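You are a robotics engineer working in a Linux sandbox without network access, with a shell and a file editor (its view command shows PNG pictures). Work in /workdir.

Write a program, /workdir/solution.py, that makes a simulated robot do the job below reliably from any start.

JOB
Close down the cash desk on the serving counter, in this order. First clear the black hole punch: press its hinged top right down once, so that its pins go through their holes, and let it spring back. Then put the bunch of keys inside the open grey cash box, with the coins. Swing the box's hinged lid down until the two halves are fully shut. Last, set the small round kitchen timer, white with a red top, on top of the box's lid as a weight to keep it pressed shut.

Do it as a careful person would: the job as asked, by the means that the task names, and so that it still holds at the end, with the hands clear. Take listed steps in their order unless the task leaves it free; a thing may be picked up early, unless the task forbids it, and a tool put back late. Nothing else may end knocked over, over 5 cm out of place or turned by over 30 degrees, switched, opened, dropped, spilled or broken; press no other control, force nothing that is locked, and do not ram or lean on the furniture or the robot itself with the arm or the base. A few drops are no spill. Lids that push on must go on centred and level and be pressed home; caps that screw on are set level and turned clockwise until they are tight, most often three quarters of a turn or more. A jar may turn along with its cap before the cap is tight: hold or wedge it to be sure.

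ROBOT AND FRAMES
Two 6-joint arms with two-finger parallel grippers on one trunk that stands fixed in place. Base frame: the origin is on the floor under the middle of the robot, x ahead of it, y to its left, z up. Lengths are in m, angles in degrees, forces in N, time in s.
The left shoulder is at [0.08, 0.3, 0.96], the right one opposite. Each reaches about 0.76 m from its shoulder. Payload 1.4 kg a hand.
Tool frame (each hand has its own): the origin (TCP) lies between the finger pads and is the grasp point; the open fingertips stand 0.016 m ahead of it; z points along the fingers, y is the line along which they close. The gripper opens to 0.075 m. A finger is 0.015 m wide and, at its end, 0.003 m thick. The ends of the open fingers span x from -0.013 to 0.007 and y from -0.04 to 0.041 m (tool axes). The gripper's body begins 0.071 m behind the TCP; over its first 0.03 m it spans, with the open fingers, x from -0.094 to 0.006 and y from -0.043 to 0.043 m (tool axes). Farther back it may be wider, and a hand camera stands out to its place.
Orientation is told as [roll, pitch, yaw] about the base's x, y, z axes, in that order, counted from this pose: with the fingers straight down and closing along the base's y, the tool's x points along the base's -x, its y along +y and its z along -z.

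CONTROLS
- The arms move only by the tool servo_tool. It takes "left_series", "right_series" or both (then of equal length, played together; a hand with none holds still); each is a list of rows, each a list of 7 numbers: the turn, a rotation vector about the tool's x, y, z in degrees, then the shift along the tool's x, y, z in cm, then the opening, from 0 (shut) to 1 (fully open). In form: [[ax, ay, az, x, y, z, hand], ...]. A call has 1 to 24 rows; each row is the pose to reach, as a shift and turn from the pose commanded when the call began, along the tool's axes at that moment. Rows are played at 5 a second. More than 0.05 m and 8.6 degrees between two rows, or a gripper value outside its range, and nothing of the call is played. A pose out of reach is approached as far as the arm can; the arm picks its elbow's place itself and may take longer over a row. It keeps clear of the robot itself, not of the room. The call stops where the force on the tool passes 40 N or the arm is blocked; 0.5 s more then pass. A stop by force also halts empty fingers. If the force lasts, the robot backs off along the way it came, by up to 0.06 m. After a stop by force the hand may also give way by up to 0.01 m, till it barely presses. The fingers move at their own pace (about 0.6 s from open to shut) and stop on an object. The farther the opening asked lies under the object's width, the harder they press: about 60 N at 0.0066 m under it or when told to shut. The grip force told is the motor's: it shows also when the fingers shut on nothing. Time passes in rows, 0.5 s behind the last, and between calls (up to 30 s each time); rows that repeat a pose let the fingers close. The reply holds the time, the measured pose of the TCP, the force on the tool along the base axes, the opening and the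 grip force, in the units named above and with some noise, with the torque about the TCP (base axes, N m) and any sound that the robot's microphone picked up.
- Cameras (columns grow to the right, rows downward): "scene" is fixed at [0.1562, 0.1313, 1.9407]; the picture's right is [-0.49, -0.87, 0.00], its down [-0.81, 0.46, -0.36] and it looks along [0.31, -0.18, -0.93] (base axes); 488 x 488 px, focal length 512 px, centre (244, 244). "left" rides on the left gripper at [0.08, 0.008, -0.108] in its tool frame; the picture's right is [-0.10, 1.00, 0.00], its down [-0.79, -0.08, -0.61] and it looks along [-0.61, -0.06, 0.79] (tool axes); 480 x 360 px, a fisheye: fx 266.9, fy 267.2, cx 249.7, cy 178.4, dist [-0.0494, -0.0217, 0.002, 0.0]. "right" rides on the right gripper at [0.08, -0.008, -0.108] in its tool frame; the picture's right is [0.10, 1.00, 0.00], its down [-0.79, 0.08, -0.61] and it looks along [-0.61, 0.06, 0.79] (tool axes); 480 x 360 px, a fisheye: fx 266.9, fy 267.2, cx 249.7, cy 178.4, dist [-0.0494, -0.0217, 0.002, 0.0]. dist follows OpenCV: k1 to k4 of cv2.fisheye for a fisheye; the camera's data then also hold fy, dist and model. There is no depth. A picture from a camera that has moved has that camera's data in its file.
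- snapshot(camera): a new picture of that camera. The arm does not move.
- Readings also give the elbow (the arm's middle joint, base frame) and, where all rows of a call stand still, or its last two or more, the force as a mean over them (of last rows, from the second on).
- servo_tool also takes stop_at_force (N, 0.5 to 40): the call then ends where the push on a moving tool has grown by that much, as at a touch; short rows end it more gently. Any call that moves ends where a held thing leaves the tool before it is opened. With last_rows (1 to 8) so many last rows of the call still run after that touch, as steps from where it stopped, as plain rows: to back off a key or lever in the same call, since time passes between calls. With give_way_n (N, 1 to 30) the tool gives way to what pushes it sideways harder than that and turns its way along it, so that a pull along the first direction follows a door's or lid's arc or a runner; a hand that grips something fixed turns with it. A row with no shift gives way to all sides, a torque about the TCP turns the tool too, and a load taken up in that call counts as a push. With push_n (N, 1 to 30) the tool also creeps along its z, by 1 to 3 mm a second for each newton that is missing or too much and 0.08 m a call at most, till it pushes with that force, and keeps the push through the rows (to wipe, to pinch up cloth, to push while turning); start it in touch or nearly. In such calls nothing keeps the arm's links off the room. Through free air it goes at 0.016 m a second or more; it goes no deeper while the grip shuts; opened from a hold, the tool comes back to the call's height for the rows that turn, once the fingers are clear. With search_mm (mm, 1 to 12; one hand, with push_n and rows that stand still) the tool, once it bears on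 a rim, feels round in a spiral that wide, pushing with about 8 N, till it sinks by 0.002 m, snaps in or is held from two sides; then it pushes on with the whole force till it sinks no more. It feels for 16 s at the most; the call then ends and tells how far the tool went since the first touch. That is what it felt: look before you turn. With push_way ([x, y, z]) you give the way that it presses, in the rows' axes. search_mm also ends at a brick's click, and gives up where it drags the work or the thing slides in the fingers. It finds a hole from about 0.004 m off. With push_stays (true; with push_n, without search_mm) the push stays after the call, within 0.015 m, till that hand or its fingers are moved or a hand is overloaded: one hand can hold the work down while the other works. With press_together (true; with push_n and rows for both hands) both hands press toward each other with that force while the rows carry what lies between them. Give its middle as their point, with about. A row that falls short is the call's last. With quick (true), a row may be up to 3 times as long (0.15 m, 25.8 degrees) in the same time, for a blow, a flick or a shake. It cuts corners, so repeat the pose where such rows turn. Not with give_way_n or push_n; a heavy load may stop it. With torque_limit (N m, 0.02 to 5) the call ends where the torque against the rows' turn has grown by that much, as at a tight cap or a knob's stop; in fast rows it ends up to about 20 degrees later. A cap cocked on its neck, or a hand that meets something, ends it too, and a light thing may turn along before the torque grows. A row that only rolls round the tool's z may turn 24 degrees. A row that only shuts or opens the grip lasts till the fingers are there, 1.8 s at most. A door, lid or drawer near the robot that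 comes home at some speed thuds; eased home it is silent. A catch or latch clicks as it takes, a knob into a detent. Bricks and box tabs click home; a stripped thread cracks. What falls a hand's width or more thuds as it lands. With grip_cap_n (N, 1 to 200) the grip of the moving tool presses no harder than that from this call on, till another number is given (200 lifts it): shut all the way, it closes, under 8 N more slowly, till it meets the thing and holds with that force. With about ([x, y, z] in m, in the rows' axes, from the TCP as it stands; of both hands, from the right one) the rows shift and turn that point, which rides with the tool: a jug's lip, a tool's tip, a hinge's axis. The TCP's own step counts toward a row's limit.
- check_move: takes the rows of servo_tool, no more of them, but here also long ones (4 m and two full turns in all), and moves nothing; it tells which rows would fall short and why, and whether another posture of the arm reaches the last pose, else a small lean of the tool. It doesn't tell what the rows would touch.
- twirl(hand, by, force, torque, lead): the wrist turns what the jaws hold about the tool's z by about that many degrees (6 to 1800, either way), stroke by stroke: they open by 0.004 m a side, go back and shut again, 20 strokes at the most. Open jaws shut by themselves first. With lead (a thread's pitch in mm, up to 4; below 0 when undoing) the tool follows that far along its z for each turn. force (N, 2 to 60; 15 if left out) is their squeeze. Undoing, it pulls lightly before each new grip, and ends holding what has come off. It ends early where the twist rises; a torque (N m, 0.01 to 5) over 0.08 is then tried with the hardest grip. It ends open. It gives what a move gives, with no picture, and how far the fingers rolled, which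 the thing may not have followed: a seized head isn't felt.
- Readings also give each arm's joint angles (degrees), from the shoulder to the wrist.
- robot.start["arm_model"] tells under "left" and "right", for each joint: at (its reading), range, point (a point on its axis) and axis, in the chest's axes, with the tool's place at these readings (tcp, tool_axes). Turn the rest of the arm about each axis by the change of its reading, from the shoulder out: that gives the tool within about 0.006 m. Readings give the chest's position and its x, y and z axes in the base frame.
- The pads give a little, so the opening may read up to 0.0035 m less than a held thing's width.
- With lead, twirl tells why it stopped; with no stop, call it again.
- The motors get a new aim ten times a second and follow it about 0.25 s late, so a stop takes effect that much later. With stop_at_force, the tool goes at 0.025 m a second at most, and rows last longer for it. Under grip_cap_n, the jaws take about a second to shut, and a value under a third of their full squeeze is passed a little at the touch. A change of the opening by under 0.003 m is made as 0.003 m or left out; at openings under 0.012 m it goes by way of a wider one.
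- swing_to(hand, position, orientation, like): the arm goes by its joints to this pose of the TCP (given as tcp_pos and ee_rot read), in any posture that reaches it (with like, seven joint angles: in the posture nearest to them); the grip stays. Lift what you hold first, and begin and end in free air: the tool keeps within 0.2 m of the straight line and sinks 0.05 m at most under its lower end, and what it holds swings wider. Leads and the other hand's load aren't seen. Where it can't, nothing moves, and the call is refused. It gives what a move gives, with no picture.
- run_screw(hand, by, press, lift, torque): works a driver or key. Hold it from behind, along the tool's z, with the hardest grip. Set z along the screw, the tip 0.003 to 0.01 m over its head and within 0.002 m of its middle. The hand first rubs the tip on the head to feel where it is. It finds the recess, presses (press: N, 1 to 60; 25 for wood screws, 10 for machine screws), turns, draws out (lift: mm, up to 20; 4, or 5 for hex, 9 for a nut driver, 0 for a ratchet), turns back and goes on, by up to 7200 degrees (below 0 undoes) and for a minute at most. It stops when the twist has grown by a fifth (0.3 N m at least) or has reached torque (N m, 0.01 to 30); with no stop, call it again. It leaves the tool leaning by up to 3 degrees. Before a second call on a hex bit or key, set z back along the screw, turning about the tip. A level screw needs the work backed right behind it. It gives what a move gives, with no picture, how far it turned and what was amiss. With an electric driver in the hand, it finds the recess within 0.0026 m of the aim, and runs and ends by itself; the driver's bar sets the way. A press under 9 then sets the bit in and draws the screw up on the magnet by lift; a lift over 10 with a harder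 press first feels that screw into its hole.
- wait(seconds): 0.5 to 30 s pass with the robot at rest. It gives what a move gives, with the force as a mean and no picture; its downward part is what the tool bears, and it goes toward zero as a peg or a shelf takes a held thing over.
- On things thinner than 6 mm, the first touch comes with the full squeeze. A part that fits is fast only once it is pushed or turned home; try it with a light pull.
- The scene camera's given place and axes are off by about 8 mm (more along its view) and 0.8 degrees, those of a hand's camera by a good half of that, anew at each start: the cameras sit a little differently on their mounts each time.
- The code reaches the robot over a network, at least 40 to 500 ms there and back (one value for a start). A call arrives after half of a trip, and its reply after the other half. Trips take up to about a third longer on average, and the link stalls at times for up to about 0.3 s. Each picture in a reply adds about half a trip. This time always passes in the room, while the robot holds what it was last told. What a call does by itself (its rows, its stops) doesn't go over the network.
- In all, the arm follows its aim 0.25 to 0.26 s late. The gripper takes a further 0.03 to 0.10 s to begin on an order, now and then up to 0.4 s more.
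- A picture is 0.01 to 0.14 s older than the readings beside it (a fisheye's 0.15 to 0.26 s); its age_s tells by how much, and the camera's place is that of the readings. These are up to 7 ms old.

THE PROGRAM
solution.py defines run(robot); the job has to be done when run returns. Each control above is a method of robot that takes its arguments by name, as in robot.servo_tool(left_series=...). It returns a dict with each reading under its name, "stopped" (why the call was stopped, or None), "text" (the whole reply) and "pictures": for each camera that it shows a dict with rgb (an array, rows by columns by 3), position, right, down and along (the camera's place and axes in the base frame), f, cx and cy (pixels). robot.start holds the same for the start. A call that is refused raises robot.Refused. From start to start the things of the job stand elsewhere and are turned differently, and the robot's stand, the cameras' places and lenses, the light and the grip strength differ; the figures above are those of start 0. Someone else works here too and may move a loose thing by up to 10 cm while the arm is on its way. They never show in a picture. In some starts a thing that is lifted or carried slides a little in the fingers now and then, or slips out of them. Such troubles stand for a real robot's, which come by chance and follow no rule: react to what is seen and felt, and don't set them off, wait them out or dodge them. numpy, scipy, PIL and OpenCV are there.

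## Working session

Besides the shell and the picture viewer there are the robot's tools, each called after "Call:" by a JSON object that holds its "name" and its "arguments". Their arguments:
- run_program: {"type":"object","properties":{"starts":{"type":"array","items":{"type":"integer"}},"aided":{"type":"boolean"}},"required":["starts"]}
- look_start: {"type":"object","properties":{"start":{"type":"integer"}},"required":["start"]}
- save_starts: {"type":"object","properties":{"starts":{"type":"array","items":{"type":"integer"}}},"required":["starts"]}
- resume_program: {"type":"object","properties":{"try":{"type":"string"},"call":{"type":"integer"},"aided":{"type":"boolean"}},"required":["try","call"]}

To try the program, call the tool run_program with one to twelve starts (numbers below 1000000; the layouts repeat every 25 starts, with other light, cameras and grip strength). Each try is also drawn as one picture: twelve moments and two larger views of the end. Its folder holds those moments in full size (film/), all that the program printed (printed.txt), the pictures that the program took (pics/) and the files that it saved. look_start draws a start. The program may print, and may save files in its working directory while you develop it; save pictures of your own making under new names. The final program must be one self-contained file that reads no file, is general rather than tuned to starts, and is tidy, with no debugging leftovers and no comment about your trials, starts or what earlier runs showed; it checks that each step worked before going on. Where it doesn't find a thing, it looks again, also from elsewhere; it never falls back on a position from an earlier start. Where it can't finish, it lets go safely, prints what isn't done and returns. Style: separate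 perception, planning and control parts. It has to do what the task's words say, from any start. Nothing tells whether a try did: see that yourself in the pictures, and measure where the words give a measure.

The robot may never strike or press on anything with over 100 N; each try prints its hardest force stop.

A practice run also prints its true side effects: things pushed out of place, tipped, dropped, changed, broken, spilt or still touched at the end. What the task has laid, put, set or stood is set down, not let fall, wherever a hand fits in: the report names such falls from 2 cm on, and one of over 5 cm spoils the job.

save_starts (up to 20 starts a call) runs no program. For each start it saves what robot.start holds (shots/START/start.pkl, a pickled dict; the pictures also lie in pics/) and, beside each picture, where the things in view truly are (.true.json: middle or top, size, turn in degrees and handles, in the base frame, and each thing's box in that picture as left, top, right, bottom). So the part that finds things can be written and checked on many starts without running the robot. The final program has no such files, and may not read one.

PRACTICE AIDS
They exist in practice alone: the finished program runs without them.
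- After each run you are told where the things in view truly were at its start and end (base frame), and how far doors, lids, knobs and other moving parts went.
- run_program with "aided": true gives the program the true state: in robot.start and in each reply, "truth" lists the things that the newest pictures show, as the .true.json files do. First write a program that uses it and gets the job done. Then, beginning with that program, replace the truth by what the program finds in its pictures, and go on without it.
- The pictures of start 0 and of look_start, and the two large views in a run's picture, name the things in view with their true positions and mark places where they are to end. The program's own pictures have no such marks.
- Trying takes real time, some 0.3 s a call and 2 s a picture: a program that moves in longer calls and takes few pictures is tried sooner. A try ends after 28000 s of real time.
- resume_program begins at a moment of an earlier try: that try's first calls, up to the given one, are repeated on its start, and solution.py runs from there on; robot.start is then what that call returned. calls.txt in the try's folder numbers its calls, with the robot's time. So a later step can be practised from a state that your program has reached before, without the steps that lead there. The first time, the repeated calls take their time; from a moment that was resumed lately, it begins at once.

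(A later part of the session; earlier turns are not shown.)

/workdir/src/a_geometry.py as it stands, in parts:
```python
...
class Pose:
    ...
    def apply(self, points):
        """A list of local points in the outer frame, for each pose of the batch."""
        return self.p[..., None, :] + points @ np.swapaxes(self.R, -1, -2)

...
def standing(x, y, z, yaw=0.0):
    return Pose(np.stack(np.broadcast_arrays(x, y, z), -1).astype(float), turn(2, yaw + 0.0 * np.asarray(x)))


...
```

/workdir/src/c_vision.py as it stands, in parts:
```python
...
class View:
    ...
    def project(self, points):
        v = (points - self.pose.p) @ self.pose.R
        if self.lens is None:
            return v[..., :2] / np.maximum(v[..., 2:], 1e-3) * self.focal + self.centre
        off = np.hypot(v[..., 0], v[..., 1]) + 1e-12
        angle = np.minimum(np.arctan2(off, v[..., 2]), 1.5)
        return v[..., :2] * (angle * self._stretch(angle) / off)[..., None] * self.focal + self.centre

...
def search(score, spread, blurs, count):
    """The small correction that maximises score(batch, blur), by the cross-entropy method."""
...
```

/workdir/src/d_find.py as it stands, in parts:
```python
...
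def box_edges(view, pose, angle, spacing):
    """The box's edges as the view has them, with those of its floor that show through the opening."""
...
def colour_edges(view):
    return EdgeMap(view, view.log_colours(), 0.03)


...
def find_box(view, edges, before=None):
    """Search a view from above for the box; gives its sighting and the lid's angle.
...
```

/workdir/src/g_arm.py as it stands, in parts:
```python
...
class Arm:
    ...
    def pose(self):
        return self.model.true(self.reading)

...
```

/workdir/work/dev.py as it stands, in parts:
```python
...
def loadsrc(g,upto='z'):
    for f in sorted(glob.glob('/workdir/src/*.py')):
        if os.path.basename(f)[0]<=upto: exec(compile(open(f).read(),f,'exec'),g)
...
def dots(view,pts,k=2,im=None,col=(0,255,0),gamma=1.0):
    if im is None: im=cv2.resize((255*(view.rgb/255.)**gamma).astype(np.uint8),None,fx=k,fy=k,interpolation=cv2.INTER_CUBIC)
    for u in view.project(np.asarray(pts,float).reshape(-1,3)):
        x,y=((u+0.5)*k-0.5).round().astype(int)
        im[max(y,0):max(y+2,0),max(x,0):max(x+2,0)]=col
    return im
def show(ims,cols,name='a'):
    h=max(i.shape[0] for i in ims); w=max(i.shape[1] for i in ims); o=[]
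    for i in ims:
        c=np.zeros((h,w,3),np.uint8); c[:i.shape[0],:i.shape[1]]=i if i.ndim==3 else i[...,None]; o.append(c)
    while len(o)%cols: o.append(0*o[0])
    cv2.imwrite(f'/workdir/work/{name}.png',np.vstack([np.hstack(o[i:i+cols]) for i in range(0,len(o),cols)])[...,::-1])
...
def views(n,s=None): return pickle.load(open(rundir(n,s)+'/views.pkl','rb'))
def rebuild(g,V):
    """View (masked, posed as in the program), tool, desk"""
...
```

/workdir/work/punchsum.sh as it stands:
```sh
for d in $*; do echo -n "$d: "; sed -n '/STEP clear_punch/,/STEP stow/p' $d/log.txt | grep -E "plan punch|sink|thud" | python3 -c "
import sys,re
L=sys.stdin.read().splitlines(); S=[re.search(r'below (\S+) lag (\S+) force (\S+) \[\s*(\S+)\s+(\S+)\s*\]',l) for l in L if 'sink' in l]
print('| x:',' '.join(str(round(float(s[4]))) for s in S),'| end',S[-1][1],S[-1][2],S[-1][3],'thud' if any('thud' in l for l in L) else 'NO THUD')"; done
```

Call:
{"name": "run_program", "arguments": {"starts": [151,153,155,156,157,158,160,161,165,170]}}

```text
start 151: the program ran to its end; ended at 370 s after 162 calls; force stops 0; side effects: none; picture: runs/024_start151/film.png
truly, at the start (base frame, m): hole punch lever middle [0.46, 0.21, 0.938], turned to -0.0 degrees (shut 0.0, open 16.0); bunch of keys middle [0.503, -0.371, 0.883], turned -58.0 degrees; cash box top [0.463, -0.128, 0.884], turned -125.0 degrees; cash box lid middle [0.569, -0.203, 1.014], turned to 105.0 degrees (shut 0.0, open 105.0); kitchen timer middle [0.399, 0.09, 0.897], turned 55.0 degrees; coin middle [0.403, -0.179, 0.885], turned -141.0 degrees; coin middle [0.446, -0.205, 0.885], turned 59.0 degrees; hole punch middle [0.47, 0.21, 0.899], turned -90.0 degrees; coin middle [0.429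, -0.136, 0.885], turned -101.0 degrees; coin middle [0.471, -0.162, 0.885], turned 99.0 degrees; cash box middle [0.463, -0.128, 0.906], turned -125.0 degrees; dial middle [0.399, 0.09, 0.928], turned to 0.0 degrees (shut 0.0, open 355.0); coin middle [0.455, -0.094, 0.885], turned -61.0 degrees; coin middle [0.497, -0.12, 0.885], turned 139.0 degrees; coin middle [0.48, -0.051, 0.885], turned -21.0 degrees; coin middle [0.523, -0.077, 0.885], turned 179.0 degrees
truly, at the end (base frame, m): hole punch lever middle [0.46, 0.21, 0.938], turned to -0.0 degrees (shut 0.0, open 16.0); cash box top [0.463, -0.128, 0.884], turned -125.0 degrees; cash box lid middle [0.461, -0.127, 0.956], turned to -0.0 degrees (shut 0.0, open 105.0); kitchen timer middle [0.417, -0.102, 0.98], turned -20.0 degrees; coin middle [0.403, -0.179, 0.885], turned -141.0 degrees; coin middle [0.446, -0.205, 0.885], turned 59.0 degrees; desk bell middle [0.52, 0.57, 0.911], turned 90.0 degrees; hole punch middle [0.47, 0.21, 0.899], turned -90.0 degrees; dial middle [0.417, -0.102, 1.01], turned to 0.0 degrees (shut 0.0, open 355.0); coin middle [0.471, -0.162, 0.885], turned 99.0 degrees; card reader enter key middle [0.585, -0.493, 0.905], slid to -0.0 (shut 0.0, open 0.002); card reader cancel key middle [0.59, -0.461, 0.905], slid to -0.0 (shut 0.0, open 0.002); cash box middle [0.463, -0.128, 0.906], turned -125.0 degrees; card reader five key middle [0.619, -0.483, 0.911], slid to -0.0 (shut 0.0, open 0.002); guest pager middle [0.62, 0.3, 0.89], turned -90.0 degrees; coin middle [0.497, -0.12, 0.885], turned 139.0 degrees
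truly, parts that move: hole punch lever turns from 0 (shut) to 16 (open) degrees: -0 at the start, -0 to 16 on the way, -0 at the end; cash box lid turns from 0 (shut) to 105 (open) degrees: 105 at the start, -0 to 105 on the way, -0 at the end; dial turns from 0 (shut) to 355 (open) degrees: 0 at the start, 0 to 0 on the way, 0 at the end; card reader cancel key slides from 0 (shut) to 2 (open) mm: -0 at the start, -0 to -0 on the way, -0 at the end; card reader enter key slides from 0 (shut) to 2 (open) mm: -0 at the start, -0 to -0 on the way, -0 at the end; card reader five key slides from 0 (shut) to 2 (open) mm: -0 at the start, -0 to -0 on the way, -0 at the end; pager one key slides from 0 (shut) to 4 (open) mm: -0 at the start, -0 to -0 on the way, -0 at the end; pager four key slides from 0 (shut) to 4 (open) mm: -0 at the start, -0 to -0 on the way, -0 at the end
[40] heard: thud
[111] heard: click
The cash desk is closed down.

start 153: the program ran to its end; ended at 413 s after 187 calls; force stops 0; side effects: none; picture: runs/024_start153/film.png
truly, at the start (base frame, m): hole punch lever middle [0.51, 0.16, 0.938], turned to -0.0 degrees (shut 0.0, open 16.0); bunch of keys middle [0.532, -0.506, 0.883], turned -152.0 degrees; cash box top [0.522, -0.209, 0.884], turned -176.0 degrees; cash box lid middle [0.532, -0.339, 1.014], turned to 105.0 degrees (shut 0.0, open 105.0); kitchen timer middle [0.559, 0.036, 0.897], turned 26.0 degrees; coin middle [0.444, -0.195, 0.885], turned 168.0 degrees; coin middle [0.501, -0.237, 0.885], turned 48.0 degrees; coin middle [0.494, -0.188, 0.885], turned -152.0 degrees; cash box middle [0.522, -0.209, 0.906], turned -176.0 degrees; coin middle [0.55, -0.23, 0.885], turned 88.0 degrees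; coin middle [0.543, -0.181, 0.885], turned -112.0 degrees; hole punch middle [0.52, 0.16, 0.899], turned -90.0 degrees; coin middle [0.6, -0.223, 0.885], turned 128.0 degrees; coin middle [0.593, -0.174, 0.885], turned -72.0 degrees; desk bell middle [0.57, 0.52, 0.911], turned 90.0 degrees; guest pager middle [0.67, 0.25, 0.89], turned -90.0 degrees
truly, at the end (base frame, m): hole punch lever middle [0.51, 0.16, 0.938], turned to -0.0 degrees (shut 0.0, open 16.0); cash box lid middle [0.522, -0.207, 0.956], turned to -0.0 degrees (shut 0.0, open 105.0); kitchen timer middle [0.521, -0.168, 0.98], turned 64.0 degrees; coin middle [0.451, -0.244, 0.885], turned 8.0 degrees; coin middle [0.499, -0.239, 0.885], turned 48.0 degrees; desk bell middle [0.57, 0.52, 0.911], turned 90.0 degrees; cash box middle [0.522, -0.209, 0.906], turned -176.0 degrees; dial middle [0.521, -0.168, 1.01], turned to 0.0 degrees (shut 0.0, open 355.0); coin middle [0.55, -0.23, 0.885], turned 88.0 degrees; hole punch middle [0.52, 0.16, 0.899], turned -90.0 degrees; card reader cancel key middle [0.64, -0.511, 0.905], slid to -0.0 (shut 0.0, open 0.002); card reader enter key middle [0.635, -0.543, 0.905], slid to -0.0 (shut 0.0, open 0.002)
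truly, parts that move: hole punch lever turns from 0 (shut) to 16 (open) degrees: -0 at the start, -0 to 16 on the way, -0 at the end; cash box lid turns from 0 (shut) to 105 (open) degrees: 105 at the start, -0 to 105 on the way, -0 at the end; dial turns from 0 (shut) to 355 (open) degrees: 0 at the start, 0 to 0 on the way, 0 at the end; card reader cancel key slides from 0 (shut) to 2 (open) mm: -0 at the start, -0 to -0 on the way, -0 at the end; card reader enter key slides from 0 (shut) to 2 (open) mm: -0 at the start, -0 to -0 on the way, -0 at the end; pager one key slides from 0 (shut) to 4 (open) mm: -0 at the start, -0 to -0 on the way, -0 at the end; butter lid turns from 0 (shut) to 95 (open) degrees: -0 at the start, -0 to -0 on the way, -0 at the end; pager four key slides from 0 (shut) to 4 (open) mm: -0 at the start, -0 to -0 on the way, -0 at the end
[44] heard: thud
[69] STOPPED stopped in row 4 (right hand): the held thing left the tool; the commanded pose is now the measured one
stow_keys: the right arm was stopped: stopped in row 4 (right hand): the held thing left the tool; the commanded pose is now the measured one
[141] heard: click
The cash desk is closed down.

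start 155: the program ran to its end; ended at 294 s after 147 calls; force stops 0; side effects: none; picture: runs/024_start155/film.png
truly, at the start (base frame, m): hole punch lever middle [0.51, 0.21, 0.938], turned to -0.0 degrees (shut 0.0, open 16.0); bunch of keys middle [0.468, -0.442, 0.883], turned -13.0 degrees; cash box top [0.509, -0.09, 0.884], turned 7.0 degrees; cash box lid middle [0.493, 0.039, 1.014], turned to 105.0 degrees (shut 0.0, open 105.0); kitchen timer middle [0.491, 0.08, 0.897], turned 83.0 degrees; coin middle [0.44, -0.129, 0.885], turned 111.0 degrees; hole punch middle [0.52, 0.21, 0.899], turned -90.0 degrees; coin middle [0.431, -0.08, 0.885], turned -49.0 degrees; coin middle [0.489, -0.119, 0.885], turned 71.0 degrees; coin middle [0.48, -0.07, 0.885], turned -89.0 degrees; dial middle [0.491, 0.08, 0.928], turned to 0.0 degrees (shut 0.0, open 355.0); cash box middle [0.509, -0.09, 0.906], turned 7.0 degrees; coin middle [0.538, -0.11, 0.885], turned 31.0 degrees; coin middle [0.529, -0.061, 0.885], turned -129.0 degrees; coin middle [0.587, -0.1, 0.885], turned -9.0 degrees; guest pager middle [0.67, 0.3, 0.89], turned -90.0 degrees
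truly, at the end (base frame, m): hole punch lever middle [0.51, 0.21, 0.938], turned to -0.0 degrees (shut 0.0, open 16.0); cash box lid middle [0.509, -0.092, 0.956], turned to -0.0 degrees (shut 0.0, open 105.0); kitchen timer middle [0.513, -0.137, 0.98], turned 143.0 degrees; hole punch middle [0.52, 0.21, 0.899], turned -90.0 degrees; desk bell middle [0.57, 0.57, 0.911], turned 90.0 degrees; dial middle [0.513, -0.137, 1.01], turned to 0.0 degrees (shut 0.0, open 355.0); card reader enter key middle [0.635, -0.493, 0.905], slid to -0.0 (shut 0.0, open 0.002); card reader cancel key middle [0.64, -0.461, 0.905], slid to -0.0 (shut 0.0, open 0.002); cash box middle [0.509, -0.09, 0.906], turned 7.0 degrees
truly, parts that move: hole punch lever turns from 0 (shut) to 16 (open) degrees: -0 at the start, -0 to 16 on the way, -0 at the end; cash box lid turns from 0 (shut) to 105 (open) degrees: 105 at the start, -0 to 105 on the way, -0 at the end; dial turns from 0 (shut) to 355 (open) degrees: 0 at the start, 0 to 0 on the way, 0 at the end; card reader cancel key slides from 0 (shut) to 2 (open) mm: -0 at the start, -0 to -0 on the way, -0 at the end; card reader enter key slides from 0 (shut) to 2 (open) mm: -0 at the start, -0 to -0 on the way, -0 at the end; coffee machine switch turns from -7 (shut) to 7 (open) degrees: -7 at the start, -7 to -7 on the way, -7 at the end; card reader five key slides from 0 (shut) to 2 (open) mm: -0 at the start, -0 to -0 on the way, -0 at the end; spoons drawer slides from 0 (shut) to 416 (open) mm: 0 at the start, 0 to 0 on the way, 0 at the end
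[39] heard: thud
[103] heard: click
The cash desk is closed down.

start 156: the program ran to its end; ended at 355 s after 156 calls; force stops 0; side effects: none; picture: runs/024_start156/film.png
truly, at the start (base frame, m): hole punch lever middle [0.56, 0.21, 0.938], turned to -0.0 degrees (shut 0.0, open 16.0); bunch of keys middle [0.539, -0.292, 0.883], turned 42.0 degrees; cash box top [0.575, -0.098, 0.884], turned 4.0 degrees; cash box lid middle [0.565, 0.032, 1.014], turned to 105.0 degrees (shut 0.0, open 105.0); kitchen timer middle [0.627, 0.06, 0.897], turned -167.0 degrees; coin middle [0.505, -0.134, 0.885], turned 109.0 degrees; hole punch middle [0.57, 0.21, 0.899], turned -90.0 degrees; coin middle [0.554, -0.126, 0.885], turned 68.0 degrees; coin middle [0.497, -0.084, 0.885], turned -52.0 degrees; coin middle [0.547, -0.077, 0.885], turned -92.0 degrees; cash box middle [0.575, -0.098, 0.906], turned 4.0 degrees; coin middle [0.603, -0.119, 0.885], turned 28.0 degrees; coin middle [0.596, -0.07, 0.885], turned -132.0 degrees; coin middle [0.653, -0.112, 0.885], turned -12.0 degrees; guest pager middle [0.72, 0.3, 0.89], turned -90.0 degrees; card reader cancel key middle [0.69, -0.461, 0.905], slid to -0.0 (shut 0.0, open 0.002)
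truly, at the end (base frame, m): hole punch lever middle [0.56, 0.21, 0.938], turned to -0.0 degrees (shut 0.0, open 16.0); cash box lid middle [0.575, -0.101, 0.956], turned to -0.0 degrees (shut 0.0, open 105.0); kitchen timer middle [0.552, -0.056, 0.98], turned 169.0 degrees; hole punch middle [0.57, 0.21, 0.899], turned -90.0 degrees
truly, parts that move: hole punch lever turns from 0 (shut) to 16 (open) degrees: -0 at the start, -0 to 16 on the way, -0 at the end; cash box lid turns from 0 (shut) to 105 (open) degrees: 105 at the start, -0 to 105 on the way, -0 at the end; card reader cancel key slides from 0 (shut) to 2 (open) mm: -0 at the start, -0 to -0 on the way, -0 at the end; card reader enter key slides from 0 (shut) to 2 (open) mm: -0 at the start, -0 to -0 on the way, -0 at the end; dial turns from 0 (shut) to 355 (open) degrees: 0 at the start, 0 to 0.1 on the way, 0 at the end; coffee machine switch turns from -7 (shut) to 7 (open) degrees: -7 at the start, -7 to -7 on the way, -7 at the end; butter lid turns from 0 (shut) to 95 (open) degrees: -0 at the start, -0 to -0 on the way, -0 at the end; card reader five key slides from 0 (shut) to 2 (open) mm: -0 at the start, -0 to -0 on the way, -0 at the end
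[43] heard: thud
[111] heard: click
The cash desk is closed down.

start 157: the program ran to its end; ended at 352 s after 171 calls; force stops 0; side effects: none; picture: runs/024_start157/film.png
truly, at the start (base frame, m): hole punch lever middle [0.56, 0.21, 0.938], turned to -0.0 degrees (shut 0.0, open 16.0); bunch of keys middle [0.561, -0.396, 0.883], turned -167.0 degrees; cash box top [0.588, -0.104, 0.884], turned 20.0 degrees; cash box lid middle [0.544, 0.018, 1.014], turned to 105.0 degrees (shut 0.0, open 105.0); kitchen timer middle [0.62, 0.086, 0.897], turned 88.0 degrees; coin middle [0.529, -0.157, 0.885], turned 124.0 degrees; hole punch middle [0.57, 0.21, 0.899], turned -90.0 degrees; coin middle [0.509, -0.111, 0.885], turned -36.0 degrees; coin middle [0.575, -0.137, 0.885], turned 84.0 degrees; coin middle [0.555, -0.091, 0.885], turned -76.0 degrees; cash box middle [0.588, -0.104, 0.906], turned 20.0 degrees; coin middle [0.621, -0.117, 0.885], turned 44.0 degrees; coin middle [0.601, -0.071, 0.885], turned -116.0 degrees; dial middle [0.62, 0.086, 0.928], turned to 0.0 degrees (shut 0.0, open 355.0); guest pager middle [0.72, 0.3, 0.89], turned -90.0 degrees; card reader cancel key middle [0.69, -0.461, 0.905], slid to -0.0 (shut 0.0, open 0.002)
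truly, at the end (base frame, m): hole punch lever middle [0.56, 0.21, 0.938], turned to -0.0 degrees (shut 0.0, open 16.0); bunch of keys middle [0.593, -0.112, 0.889], turned 179.0 degrees; cash box lid middle [0.589, -0.106, 0.956], turned to -0.0 degrees (shut 0.0, open 105.0); kitchen timer middle [0.582, -0.068, 0.98], turned 43.0 degrees; hole punch middle [0.57, 0.21, 0.899], turned -90.0 degrees; desk bell middle [0.62, 0.57, 0.911], turned 90.0 degrees
truly, parts that move: hole punch lever turns from 0 (shut) to 16 (open) degrees: -0 at the start, -0 to 16 on the way, -0 at the end; cash box lid turns from 0 (shut) to 105 (open) degrees: 105 at the start, -0 to 105 on the way, -0 at the end; dial turns from 0 (shut) to 355 (open) degrees: 0 at the start, 0 to 0.1 on the way, 0.1 at the end; card reader cancel key slides from 0 (shut) to 2 (open) mm: -0 at the start, -0 to -0 on the way, -0 at the end; card reader enter key slides from 0 (shut) to 2 (open) mm: -0 at the start, -0 to -0 on the way, -0 at the end; coffee machine switch turns from -7 (shut) to 7 (open) degrees: -7 at the start, -7 to -7 on the way, -7 at the end; butter lid turns from 0 (shut) to 95 (open) degrees: -0 at the start, -0 to -0 on the way, -0 at the end; creamer lid turns from 0 (shut) to 95 (open) degrees: -0 at the start, -0 to -0 on the way, -0 at the end
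[46] heard: thud
[121] heard: click
The cash desk is closed down.

start 158: the program ran to its end; ended at 338 s after 163 calls; force stops 0; side effects: none; picture: runs/024_start158/film.png
truly, at the start (base frame, m): hole punch lever middle [0.51, 0.26, 0.938], turned to -0.0 degrees (shut 0.0, open 16.0); bunch of keys middle [0.458, -0.307, 0.883], turned -145.0 degrees; cash box top [0.531, -0.095, 0.884], turned 174.0 degrees; cash box lid middle [0.517, -0.224, 1.014], turned to 105.0 degrees (shut 0.0, open 105.0); kitchen timer middle [0.532, 0.126, 0.897], turned 90.0 degrees; hole punch middle [0.52, 0.26, 0.899], turned -90.0 degrees; coin middle [0.455, -0.117, 0.885], turned -2.0 degrees; coin middle [0.505, -0.119, 0.885], turned 38.0 degrees; coin middle [0.457, -0.067, 0.885], turned 158.0 degrees; dial middle [0.532, 0.126, 0.928], turned to 0.0 degrees (shut 0.0, open 355.0); cash box middle [0.531, -0.095, 0.906], turned 174.0 degrees; coin middle [0.507, -0.069, 0.885], turned -162.0 degrees; coin middle [0.555, -0.121, 0.885], turned 78.0 degrees; coin middle [0.557, -0.071, 0.885], turned -122.0 degrees; coin middle [0.605, -0.123, 0.885], turned 118.0 degrees; card reader cancel key middle [0.64, -0.411, 0.905], slid to -0.0 (shut 0.0, open 0.002)
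truly, at the end (base frame, m): hole punch lever middle [0.51, 0.26, 0.938], turned to -0.0 degrees (shut 0.0, open 16.0); bunch of keys middle [0.53, -0.093, 0.888], turned 122.0 degrees; cash box top [0.532, -0.094, 0.884], turned 173.0 degrees; cash box lid middle [0.532, -0.092, 0.956], turned to -0.0 degrees (shut 0.0, open 105.0); kitchen timer middle [0.541, -0.057, 0.98], turned 136.0 degrees; hole punch middle [0.52, 0.26, 0.899], turned -90.0 degrees; coin middle [0.456, -0.115, 0.885], turned -3.0 degrees; desk bell middle [0.57, 0.62, 0.911], turned 90.0 degrees; card reader enter key middle [0.635, -0.443, 0.905], slid to -0.0 (shut 0.0, open 0.002); card reader cancel key middle [0.64, -0.411, 0.905], slid to -0.0 (shut 0.0, open 0.002); coin middle [0.506, -0.118, 0.885], turned 37.0 degrees
truly, parts that move: hole punch lever turns from 0 (shut) to 16 (open) degrees: -0 at the start, -0 to 16 on the way, -0 at the end; cash box lid turns from 0 (shut) to 105 (open) degrees: 105 at the start, -0 to 105 on the way, -0 at the end; dial turns from 0 (shut) to 355 (open) degrees: 0 at the start, 0 to 0 on the way, 0 at the end; card reader cancel key slides from 0 (shut) to 2 (open) mm: -0 at the start, -0 to -0 on the way, -0 at the end; card reader enter key slides from 0 (shut) to 2 (open) mm: -0 at the start, -0 to -0 on the way, -0 at the end; coffee machine switch turns from -7 (shut) to 7 (open) degrees: -7 at the start, -7 to -7 on the way, -7 at the end; card reader five key slides from 0 (shut) to 2 (open) mm: -0 at the start, -0 to -0 on the way, -0 at the end; butter lid turns from 0 (shut) to 95 (open) degrees: -0 at the start, -0 to -0 on the way, -0 at the end
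[41] heard: thud
[118] heard: click
The cash desk is closed down.

start 160: the program ran to its end; ended at 361 s after 160 calls; force stops 0; side effects: none; picture: runs/024_start160/film.png
truly, at the start (base frame, m): hole punch lever middle [0.46, 0.21, 0.938], turned to -0.0 degrees (shut 0.0, open 16.0); bunch of keys middle [0.515, -0.384, 0.883], turned 9.0 degrees; cash box top [0.46, -0.083, 0.884], turned -169.0 degrees; cash box lid middle [0.485, -0.211, 1.014], turned to 105.0 degrees (shut 0.0, open 105.0); kitchen timer middle [0.437, 0.082, 0.897], turned -141.0 degrees; hole punch middle [0.47, 0.21, 0.899], turned -90.0 degrees; coin middle [0.394, -0.127, 0.885], turned 15.0 degrees; coin middle [0.442, -0.114, 0.885], turned 55.0 degrees; coin middle [0.381, -0.079, 0.885], turned 175.0 degrees; dial middle [0.437, 0.082, 0.928], turned to 0.0 degrees (shut 0.0, open 355.0); coin middle [0.429, -0.065, 0.885], turned -145.0 degrees; cash box middle [0.46, -0.083, 0.906], turned -169.0 degrees; coin middle [0.491, -0.101, 0.885], turned 95.0 degrees; coin middle [0.478, -0.052, 0.885], turned -105.0 degrees; guest pager middle [0.62, 0.3, 0.89], turned -90.0 degrees; coin middle [0.539, -0.087, 0.885], turned 135.0 degrees
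truly, at the end (base frame, m): hole punch lever middle [0.46, 0.21, 0.938], turned to -0.0 degrees (shut 0.0, open 16.0); cash box lid middle [0.459, -0.081, 0.956], turned to -0.0 degrees (shut 0.0, open 105.0); kitchen timer middle [0.449, -0.042, 0.98], turned 158.0 degrees; hole punch middle [0.47, 0.21, 0.899], turned -90.0 degrees; card reader enter key middle [0.585, -0.493, 0.905], slid to -0.0 (shut 0.0, open 0.002); card reader cancel key middle [0.59, -0.461, 0.905], slid to -0.0 (shut 0.0, open 0.002); coin middle [0.381, -0.079, 0.885], turned 175.0 degrees; card reader five key middle [0.619, -0.483, 0.911], slid to -0.0 (shut 0.0, open 0.002); cash box middle [0.46, -0.083, 0.906], turned -169.0 degrees; guest pager middle [0.62, 0.3, 0.89], turned -90.0 degrees; dial middle [0.449, -0.042, 1.01], turned to 0.0 degrees (shut 0.0, open 355.0)
truly, parts that move: hole punch lever turns from 0 (shut) to 16 (open) degrees: -0 at the start, -0 to 16 on the way, -0 at the end; cash box lid turns from 0 (shut) to 105 (open) degrees: 105 at the start, -0 to 105 on the way, -0 at the end; dial turns from 0 (shut) to 355 (open) degrees: 0 at the start, 0 to 0 on the way, 0 at the end; card reader cancel key slides from 0 (shut) to 2 (open) mm: -0 at the start, -0 to -0 on the way, -0 at the end; card reader enter key slides from 0 (shut) to 2 (open) mm: -0 at the start, -0 to -0 on the way, -0 at the end; card reader five key slides from 0 (shut) to 2 (open) mm: -0 at the start, -0 to -0 on the way, -0 at the end; butter lid turns from 0 (shut) to 95 (open) degrees: -0 at the start, -0 to -0 on the way, -0 at the end; receipt printer feed button slides from 0 (shut) to 2 (open) mm: -0 at the start, -0 to -0 on the way, -0 at the end
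[40] heard: thud
[114] heard: click
The cash desk is closed down.

start 161: the program ran to its end; ended at 305 s after 160 calls; force stops 0; side effects: none; picture: runs/024_start161/film.png
truly, at the start (base frame, m): hole punch lever middle [0.56, 0.26, 0.938], turned to -0.0 degrees (shut 0.0, open 16.0); bunch of keys middle [0.583, -0.342, 0.883], turned 108.0 degrees; cash box top [0.571, -0.087, 0.884], turned 61.0 degrees; cash box lid middle [0.457, -0.025, 1.014], turned to 105.0 degrees (shut 0.0, open 105.0); kitchen timer middle [0.541, 0.139, 0.897], turned 137.0 degrees; hole punch middle [0.57, 0.26, 0.899], turned -90.0 degrees; coin middle [0.517, -0.145, 0.885], turned 5.0 degrees; coin middle [0.563, -0.166, 0.885], turned 165.0 degrees; dial middle [0.541, 0.139, 0.928], turned to 0.0 degrees (shut 0.0, open 355.0); coin middle [0.538, -0.099, 0.885], turned -35.0 degrees; coin middle [0.583, -0.12, 0.885], turned 125.0 degrees; cash box middle [0.571, -0.087, 0.906], turned 61.0 degrees; coin middle [0.559, -0.054, 0.885], turned -75.0 degrees; coin middle [0.604, -0.075, 0.885], turned 85.0 degrees; card reader cancel key middle [0.69, -0.411, 0.905], slid to -0.0 (shut 0.0, open 0.002); card reader enter key middle [0.685, -0.443, 0.905], slid to -0.0 (shut 0.0, open 0.002)
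truly, at the end (base frame, m): hole punch lever middle [0.56, 0.26, 0.938], turned to -0.0 degrees (shut 0.0, open 16.0); cash box lid middle [0.573, -0.088, 0.956], turned to -0.0 degrees (shut 0.0, open 105.0); kitchen timer middle [0.602, -0.127, 0.98], turned 66.0 degrees; hole punch middle [0.57, 0.26, 0.899], turned -90.0 degrees
truly, parts that move: hole punch lever turns from 0 (shut) to 16 (open) degrees: -0 at the start, -0 to 16 on the way, -0 at the end; cash box lid turns from 0 (shut) to 105 (open) degrees: 105 at the start, -0 to 105 on the way, -0 at the end; dial turns from 0 (shut) to 355 (open) degrees: 0 at the start, 0 to 0.1 on the way, 0.1 at the end; card reader cancel key slides from 0 (shut) to 2 (open) mm: -0 at the start, -0 to -0 on the way, -0 at the end; card reader enter key slides from 0 (shut) to 2 (open) mm: -0 at the start, -0 to -0 on the way, -0 at the end; card reader five key slides from 0 (shut) to 2 (open) mm: -0 at the start, -0 to -0 on the way, -0 at the end; coffee machine switch turns from -7 (shut) to 7 (open) degrees: -7 at the start, -7 to -7 on the way, -7 at the end; butter lid turns from 0 (shut) to 95 (open) degrees: -0 at the start, -0 to -0 on the way, -0 at the end
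[39] heard: thud
[112] heard: click
The cash desk is closed down.

start 165: the program ran to its end; ended at 322 s after 173 calls; force stops 0; side effects: none; picture: runs/024_start165/film.png
truly, at the start (base frame, m): hole punch lever middle [0.51, 0.16, 0.938], turned to -0.0 degrees (shut 0.0, open 16.0); bunch of keys middle [0.537, -0.416, 0.883], turned -47.0 degrees; cash box top [0.56, -0.173, 0.884], turned 85.0 degrees; cash box lid middle [0.43, -0.163, 1.014], turned to 105.0 degrees (shut 0.0, open 105.0); kitchen timer middle [0.44, 0.037, 0.897], turned 154.0 degrees; coin middle [0.534, -0.248, 0.885], turned 29.0 degrees; hole punch middle [0.52, 0.16, 0.899], turned -90.0 degrees; coin middle [0.584, -0.248, 0.885], turned -171.0 degrees; coin middle [0.535, -0.198, 0.885], turned -11.0 degrees; card reader cancel key middle [0.64, -0.511, 0.905], slid to -0.0 (shut 0.0, open 0.002); dial middle [0.44, 0.037, 0.928], turned to 0.0 degrees (shut 0.0, open 355.0); coin middle [0.585, -0.198, 0.885], turned 149.0 degrees; cash box middle [0.56, -0.173, 0.906], turned 85.0 degrees; coin middle [0.535, -0.148, 0.885], turned -51.0 degrees; coin middle [0.585, -0.148, 0.885], turned 109.0 degrees; desk bell middle [0.57, 0.52, 0.911], turned 90.0 degrees
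truly, at the end (base frame, m): hole punch lever middle [0.51, 0.16, 0.938], turned to -0.0 degrees (shut 0.0, open 16.0); bunch of keys middle [0.552, -0.232, 0.888], turned 26.0 degrees; cash box top [0.564, -0.176, 0.884], turned 84.0 degrees; cash box lid middle [0.566, -0.176, 0.956], turned to -0.0 degrees (shut 0.0, open 105.0); kitchen timer middle [0.61, -0.173, 0.98], turned 101.0 degrees; desk bell middle [0.57, 0.52, 0.911], turned 90.0 degrees; hole punch middle [0.52, 0.16, 0.899], turned -90.0 degrees; coin middle [0.585, -0.252, 0.885], turned -173.0 degrees; cash box middle [0.564, -0.176, 0.906], turned 84.0 degrees; coin middle [0.54, -0.15, 0.885], turned -52.0 degrees; card reader cancel key middle [0.64, -0.511, 0.905], slid to -0.0 (shut 0.0, open 0.002); coin middle [0.587, -0.202, 0.885], turned 147.0 degrees
truly, parts that move: hole punch lever turns from 0 (shut) to 16 (open) degrees: -0 at the start, -0 to 16 on the way, -0 at the end; cash box lid turns from 0 (shut) to 105 (open) degrees: 105 at the start, -0 to 105 on the way, -0 at the end; card reader cancel key slides from 0 (shut) to 2 (open) mm: -0 at the start, -0 to -0 on the way, -0 at the end; dial turns from 0 (shut) to 355 (open) degrees: 0 at the start, 0 to 0 on the way, 0 at the end; butter lid turns from 0 (shut) to 95 (open) degrees: -0 at the start, -0 to -0 on the way, -0 at the end; pager one key slides from 0 (shut) to 4 (open) mm: -0 at the start, -0 to -0 on the way, -0 at the end; pager three key slides from 0 (shut) to 4 (open) mm: -0 at the start, -0 to -0 on the way, -0 at the end; pager four key slides from 0 (shut) to 4 (open) mm: -0 at the start, -0 to -0 on the way, -0 at the end
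[44] heard: thud
[126] heard: click
The cash desk is closed down.

start 170: the program ran to its end; ended at 457 s after 207 calls; force stops 0; side effects: none; picture: runs/024_start170/film.png
truly, at the start (base frame, m): hole punch lever middle [0.46, 0.16, 0.938], turned to -0.0 degrees (shut 0.0, open 16.0); bunch of keys middle [0.477, -0.47, 0.883], turned -156.0 degrees; cash box top [0.465, -0.163, 0.884], turned -137.0 degrees; cash box lid middle [0.554, -0.258, 1.014], turned to 105.0 degrees (shut 0.0, open 105.0); kitchen timer middle [0.483, 0.04, 0.897], turned 12.0 degrees; coin middle [0.432, -0.235, 0.885], turned 47.0 degrees; coin middle [0.395, -0.201, 0.885], turned -153.0 degrees; hole punch middle [0.47, 0.16, 0.899], turned -90.0 degrees; coin middle [0.466, -0.198, 0.885], turned 87.0 degrees; coin middle [0.43, -0.164, 0.885], turned -113.0 degrees; cash box middle [0.465, -0.163, 0.906], turned -137.0 degrees; coin middle [0.5, -0.162, 0.885], turned 127.0 degrees; coin middle [0.464, -0.128, 0.885], turned -73.0 degrees; desk bell middle [0.52, 0.52, 0.911], turned 90.0 degrees; dial middle [0.483, 0.04, 0.928], turned to 0.0 degrees (shut 0.0, open 355.0); guest pager middle [0.62, 0.25, 0.89], turned -90.0 degrees
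truly, at the end (base frame, m): hole punch lever middle [0.46, 0.16, 0.938], turned to -0.0 degrees (shut 0.0, open 16.0); cash box lid middle [0.463, -0.162, 0.956], turned to -0.0 degrees (shut 0.0, open 105.0); kitchen timer middle [0.431, -0.129, 0.98], turned -14.0 degrees; desk bell middle [0.52, 0.52, 0.911], turned 90.0 degrees; dial middle [0.431, -0.129, 1.01], turned to 0.1 degrees (shut 0.0, open 355.0); cash box middle [0.465, -0.163, 0.906], turned -137.0 degrees; hole punch middle [0.47, 0.16, 0.899], turned -90.0 degrees; card reader cancel key middle [0.59, -0.511, 0.905], slid to -0.0 (shut 0.0, open 0.002); card reader enter key middle [0.585, -0.543, 0.905], slid to -0.0 (shut 0.0, open 0.002); card reader five key middle [0.619, -0.533, 0.911], slid to -0.0 (shut 0.0, open 0.002); guest pager middle [0.62, 0.25, 0.89], turned -90.0 degrees; coin middle [0.498, -0.091, 0.885], turned -33.0 degrees
truly, parts that move: hole punch lever turns from 0 (shut) to 16 (open) degrees: -0 at the start, -0 to 16 on the way, -0 at the end; cash box lid turns from 0 (shut) to 105 (open) degrees: 105 at the start, -0 to 105 on the way, -0 at the end; dial turns from 0 (shut) to 355 (open) degrees: 0 at the start, 0 to 0.1 on the way, 0.1 at the end; card reader cancel key slides from 0 (shut) to 2 (open) mm: -0 at the start, -0 to -0 on the way, -0 at the end; card reader enter key slides from 0 (shut) to 2 (open) mm: -0 at the start, -0 to -0 on the way, -0 at the end; pager one key slides from 0 (shut) to 4 (open) mm: -0 at the start, -0 to -0 on the way, -0 at the end; pager four key slides from 0 (shut) to 4 (open) mm: -0 at the start, -0 to -0 on the way, -0 at the end; butter lid turns from 0 (shut) to 95 (open) degrees: -0 at the start, -0 to -0 on the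 way, -0 at the end
[41] heard: thud
[113] heard: click
weight_lid: the timer has slid in the fingers
The cash desk is closed down.
```

```bash
cd /workdir; sed -n '/STEP weight/,$p' runs/024_start170/log.txt | grep -v sink | cut -c1-130; sh work/punchsum.sh runs/024_*; for d in runs/022_* runs/024_*; do echo -n "$d lidF: "; grep -E "   lid [0-9]+ " $d/log.txt | awk '{f=$NF; if (f ~ /click/) f=$(NF-2); printf "%d ", f}'; grep -h "release" $d/log.txt | cut -d' ' -f4- | tr '\n' ' '; echo; done; for n in box punch keys timer; do echo -n "$n lowest: "; grep -h "see $n" runs/02[234]_*/log.txt | python3 -c "
import sys,re
v=sorted(float(m[1])*min(1,float(m[2])/.6)**.5 for m in (re.search(r'match (\S+) share (\S+)',l) for l in sys.stdin)); print(len(v),[round(x,2) for x in v[:14]])"; done
```

```text
[120]   STEP weight_lid
[120]   plan timer right cost 1.9 [ 44.5  38.2  68.6  37.5 -16.8 -20.8]
[124]   see timer [487.   38.6 881.9] -0.0 match 0.47 share 0.96
[124]   plan timer left cost 3.9 [-31.   25.9  87.2  26.4  -3.8   0.3]
[131]   see timer [478.9  41.6 879.3] -0.0 match 0.43 share 1.00
[134]   see timer [476.4  42.6 880.6] 0.0 match 0.44 share 1.00
[138]   see timer [478.4  40.4 880.8] -0.0 match 0.46 share 0.84
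[138]   miss [-1.9 -0.7  2.4]
[140]   grip 0.0611
[145]   held [25.6  0.6 29.7] [ 0.2 -1.3] 0.0608 [ -6.    5.3 -19.9]
[145]   see timer [472.8  46.3 895.1] -0.1 match 0.53 share 0.59
[145]   TROUBLE the timer has slid in the fingers
[158]   see box [ 449.9 -147.2  875.5] -137.4 match 0.53 share 1.00
[158]   lid 0
[158]   see timer [468.6  55.4 880. ] -0.0 match 0.68 share 1.00
[158]   see punch [455.9 175.3 880. ] 0.8 match 0.45 share 1.00
[158]   plan timer right cost 1.8 [ 44.6  38.1  68.8  37.4 -16.8 -20.8]
[162]   see timer [487.   38.5 881.3] -0.0 match 0.48 share 0.98
[162]   plan timer left cost 3.9 [-31.1  25.9  87.2  26.4  -3.8   0.3]
[169]   see timer [477.7  41.5 878.8] 0.0 match 0.45 share 1.00
[172]   see timer [476.5  42.7 880.4] 0.0 match 0.43 share 1.00
[176]   see timer [477.4  41.6 880.7] 0.0 match 0.44 share 0.82
[176]   miss [-1.1 -0.4  1.8]
[178]   grip 0.0608
[183]   held [16.1 -1.1 22.2] [1.4 1.5] 0.0608 [ -6.2   5.1 -20.3]
[183]   see timer [476.4  42.4 908.6] 0.1 match 0.59 share 0.55
[187]   see box [ 462.8 -161.3  884.2] -136.3 match 0.53 share 0.68
[188]   held [18.6  0.4 35.6] [ 1.2 -0.2] 0.0608 [ 0.2  4.8 -5.1]
[188]   see timer [ 424.7 -114.1 1002.8] -22.0 match 0.46 share 0.60
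[207]   see box [ 449.9 -147.2  875.4] -137.4 match 0.53 share 1.00
[207]   lid 0
[207]   see timer [ 417.6 -114.4  964.5] -0.0 match 0.72 share 1.00
[207]   see punch [456.1 175.1 880. ] -0.3 match 0.45 share 1.00
runs/024_start151: | x: 0 -1 0 0 1 1 1 1 1 0 0 -1 | end 26.5 54.5 27.8 thud
runs/024_start153: | x: 0 0 0 -1 -1 0 0 0 0 0 0 -1 -1 -2 | end 29.3 67.5 27.1 thud
runs/024_start155: | x: 0 0 -1 -1 0 0 -1 -1 -1 -2 | end 22.8 48.8 20.9 thud
runs/024_start156: | x: 1 -1 -1 -1 0 0 0 0 0 -1 -1 -2 -2 | end 25.5 69.8 26.2 thud
runs/024_start157: | x: 1 1 0 0 0 0 0 0 0 0 0 -1 -2 | end 27.1 60.8 23.7 thud
runs/024_start158: | x: 0 0 -1 0 -1 0 0 -1 -1 -1 | end 23.7 47.0 20.3 thud
runs/024_start160: | x: 0 0 0 1 1 1 1 1 0 | end 21.6 33.2 18.4 thud
runs/024_start161: | x: 0 1 1 1 1 1 1 1 0 0 -1 | end 24.7 53.5 20.4 thud
runs/024_start165: | x: 0 0 1 1 1 1 2 1 1 1 0 0 | end 24.9 54.8 22.8 thud
runs/024_start170: | x: -1 1 -2 -2 -2 -2 -1 -2 -2 -3 | end 26.0 43.7 19.1 thud
runs/022_start125 lidF: 9 8 5 2 2 5 6 7 4 2 5 4 1 release 0.0076 [-0.  -0.2 -3.1] 
runs/022_start129 lidF: 2 4 5 9 6 7 6 6 8 4 4 1 6 release 0.0074 [ 2.3  1.2 -1.7] 
runs/022_start138 lidF: 10 12 2 7 5 6 8 4 8 9 4 1 3 6 release 0.0075 [ 0.9  0.2 -1.3] 
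runs/022_start141 lidF: 11 9 3 7 5 5 1 10 2 5 2 8 0 1 release 0.0078 [ 1.2  0.3 -0.9] 
runs/022_start143 lidF: 5 9 6 7 1 6 2 8 4 5 3 2 1 4 release 0.0075 [-0.  -0.4 -4.6] 
runs/022_start145 lidF: 
runs/022_start147 lidF: 5 5 8 1 1 1 5 7 1 7 4 1 8 6 release 0.0074 [ 2.6  1.1 -2.3] 
runs/024_start151 lidF: 3 1 2 8 1 4 1 4 1 6 2 0 2 3 release 0.0076 [ 0.8  1.  -0. ] 
runs/024_start153 lidF: 2 3 2 2 1 10 6 1 1 2 1 1 1 4 release 0.0076 [ 3.2  0.6 -1.7] 
runs/024_start155 lidF: 7 3 3 6 5 5 9 5 2 2 3 1 2 4 release 0.0074 [ 0.5  0.3 -2.6] 
runs/024_start156 lidF: 2 1 2 2 5 2 3 4 1 4 3 1 5 3 release 0.0075 [ 0.7  0.7 -3.2] 
runs/024_start157 lidF: 5 6 6 5 2 8 9 3 3 8 3 0 1 1 release 0.0074 [ 5.1  2.  -2.8] 
runs/024_start158 lidF: 4 6 5 3 3 2 2 4 3 0 0 5 2 0 release 0.0074 [ 2.1  1.7 -2.4] 
runs/024_start160 lidF: 4 4 2 2 2 3 3 1 0 2 2 3 4 0 release 0.0075 [ 1.   0.6 -0.2] 
runs/024_start161 lidF: 5 6 1 2 9 2 4 4 2 5 4 6 4 2 release 0.0076 [0.7 1.3 1.1] 
runs/024_start165 lidF: 9 7 1 5 7 7 9 9 13 2 7 14 15 10 release 0.0075 [ 1.   0.5 -1.7] 
runs/024_start170 lidF: 6 4 5 4 4 1 1 5 2 2 1 2 3 3 release 0.0074 [ 1.4  0.3 -1.2] 
box lowest: 275 [0.15, 0.32, 0.4, 0.4, 0.42, 0.43, 0.43, 0.44, 0.44, 0.44, 0.45, 0.45, 0.45, 0.45]
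punch lowest: 94 [0.4, 0.41, 0.41, 0.42, 0.42, 0.42, 0.43, 0.43, 0.43, 0.44, 0.44, 0.44, 0.44, 0.44]
keys lowest: 127 [0.15, 0.18, 0.25, 0.29, 0.3, 0.32, 0.35, 0.35, 0.35, 0.37, 0.37, 0.37, 0.37, 0.38]
timer lowest: 155 [0.23, 0.26, 0.31, 0.32, 0.37, 0.37, 0.38, 0.4, 0.4, 0.41, 0.41, 0.41, 0.41, 0.42]
```

```bash
cd /workdir; grep -v "sink\|   lid [0-9]* \[" runs/024_start170/log.txt | sed -n '1,42p' | cut -c1-150
```

```text
[0]   STEP get_ready
[3]   see box [ 465.4 -189.6  875.3] -136.5 match 0.40 share 1.00
[3]   lid 105
[3]   see timer [468.9  29.5 880. ] 0.0 match 0.70 share 1.00
[3]   see keys [ 464.6 -482.9  880. ] -154.8 match 0.41 share 1.00
[3]   see punch [456.  149.8 880. ] 1.0 match 0.44 share 1.00
[7]   see box [ 464.  -178.5  900.5] -135.8 match 0.57 share 0.90
[7]   cal left [ True] [ 464.3 -172.5] [-0.5  0.7  0.2  1.4  1.6 -2.8]
[9]   see box [ 461.9 -173.3  878.6] -136.3 match 0.60 share 0.80
[9]   cal left [ True  True] [ 462.4 -171.6] [-0.5  0.4  0.7  1.4  1.7 -2.8]
[12]   see box [ 463.  -171.5  887.8] -135.6 match 0.58 share 0.92
[12]   cal left [ True  True  True] [ 460.4 -168. ] [-0.  -0.1  1.1  2.   1.  -3.9]
[18]   see box [ 466.3 -158.6  872.5] -135.5 match 0.54 share 0.95
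[18]   cal right [ True  True  True  True] [ 465.2 -164.6] [-0.2 -0.9 -0.3  0.4 -0.5 -0.5]
[20]   see box [ 461.3 -166.4  883.7] -136.2 match 0.52 share 0.88
[20]   cal right [ True  True  True  True  True] [ 466.8 -163.9] [-0.5  0.5 -0.6 -0.4  0.  -0.5]
[23]   see box [ 461.1 -166.5  878.4] -136.8 match 0.54 share 0.92
[23]   cal right [ True  True  True  True  True  True] [ 465.4 -164. ] [-0.   0.  -0.3 -0.6 -0.5 -1.1]
[23]   STEP clear_punch
[23]   plan punch left cost 0.6 [-19.9  20.9  85.2  61.8  -0.9   4.4]
[28]   see punch [465.7 164.2 880. ] -0.0 match 0.58 share 1.00
[28]   plan punch left cost 0.7 [-20.9  23.7  81.3  63.   -0.9   4.4]
[30]   see punch [465.  164.8 881. ] -0.1 match 0.61 share 1.00
[41] heard: thud
[44]   STEP stow_keys
[44]   plan keys right cost 0.4 [-22.8  34.8  77.1  62.3   9.5  81. ]
[49]   see keys [ 478.  -470.1  879.7] -153.8 match 0.39 share 1.00
[49]   plan keys right cost 0.6 [-23.7  39.5  69.5  65.5   9.7  82.9]
[51]   see keys [ 476.8 -471.8  879.5] -154.1 match 0.38 share 1.00
[54]   see keys [ 476.3 -474.5  881.6] -155.7 match 0.45 share 0.91
[65]   grip 0.0074
[72]   see box [ 468.7 -163.9  878.9] -137.2 match 0.60 share 0.55
[81]   release 0.0074 [ 1.4  0.3 -1.2]
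[85]   see keys [ 465.4 -156.8  888.6] -177.9 match 0.42 share 1.00
[85]   STEP swing_lid
[85]   plan box right cost 6.2 [ 51.3  15.6  90.9  79.4 -44.3  -6.1]
[88]   see box [ 467.5 -165.4  881. ] -136.9 match 0.57 share 0.98
[113] heard: click
[120]   see box [ 449.9 -147.1  875. ] -137.4 match 0.53 share 1.00
[120]   lid 0
[120]   see timer [469.3  55.1 880. ] -0.0 match 0.70 share 1.00
[120]   see punch [455.9 175.5 880. ] 0.9 match 0.44 share 1.00
```

```bash
cd /workdir/work; cat > t_k.py <<'E'
from dev import *; loadsrc(globals(),'f')
np.set_printoptions(precision=1,suppress=True)
V=views(24,170)[0]; v,_,d=rebuild(globals(),V); e=colour_edges(v); ims=[]
for k in range(5):
    s,a=find_box(v,e); print(1000*s.pose.p,s.pose.yaw,s.match)
for P in (standing(.4654,-.1896,.8753,-136.5),s.pose):
    im=dots(v,P.apply(box_edges(v,P,105.,0.006)[0]),3); u=(v.project(P.p)*3).astype(int); ims.append(im[u[1]-230:u[1]+270,u[0]-230:u[0]+300])
show(ims,2)
E
OMP_NUM_THREADS=1 python3 t_k.py; cat t_scene.py
```

```text
[ 452.2 -173.9  867.6] -137.28030023234288 0.5253533575553996
[ 452.2 -174.1  868.4] -137.21761313182654 0.5249216524589477
[ 452.2 -174.3  869. ] -137.24760891107516 0.5242703517064972
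[ 452.2 -174.   868. ] -137.2206962104255 0.5251608431818657
[ 452.1 -174.2  868.7] -137.2094871150073 0.524669330177614
from t_plan import *
# scene finders on saved starts, arms masked at their start poses
for s in map(int,sys.argv[1:]):
    S=start(s); v=View(S['pictures']['scene']); D=desk_of(s)
    for h in SIDES:
        R=Rotation.from_euler('xyz',S[h+'_ee_rot'],degrees=True).as_matrix()@FINGERS_DOWN; P=Pose(np.array(S[h+'_tcp_pos']),R)
        v.cover([x.moved(P) for x in hand_solids(.075)],3); v.cover_balls(*A[h].balls(P))
    t=time.time(); E=colour_edges(v); b,_=find_box(v,E); fix=D.box@b.pose.inverse(); v.pose=fix@v.pose
    kin=find_keys(v,E,.884)
    v.cover([p.moved(D.box) for p in box_parts(105)[0]],1)
    o=f'{s:2d} box {b.merit:.2f} {1000*np.linalg.norm(b.pose.p-D.box.p):.0f} {(b.pose.yaw-D.box.yaw+180)%360-180:.0f}'
    for n,k in (('punch',find_punch(v)),('timer',find_timer(v,.88)),('keys',find_keys(v,E,.88)),('keys',kin)):
        T=getattr(D,n); o+=f' | {n} {k.merit:.2f} '+('?' if T is None else f'{1000*np.linalg.norm(k.pose.p-T.p):.0f}')
    print(o,D.over_box(kin.pose,0),f'{time.time()-t:.1f}s',flush=True)
```

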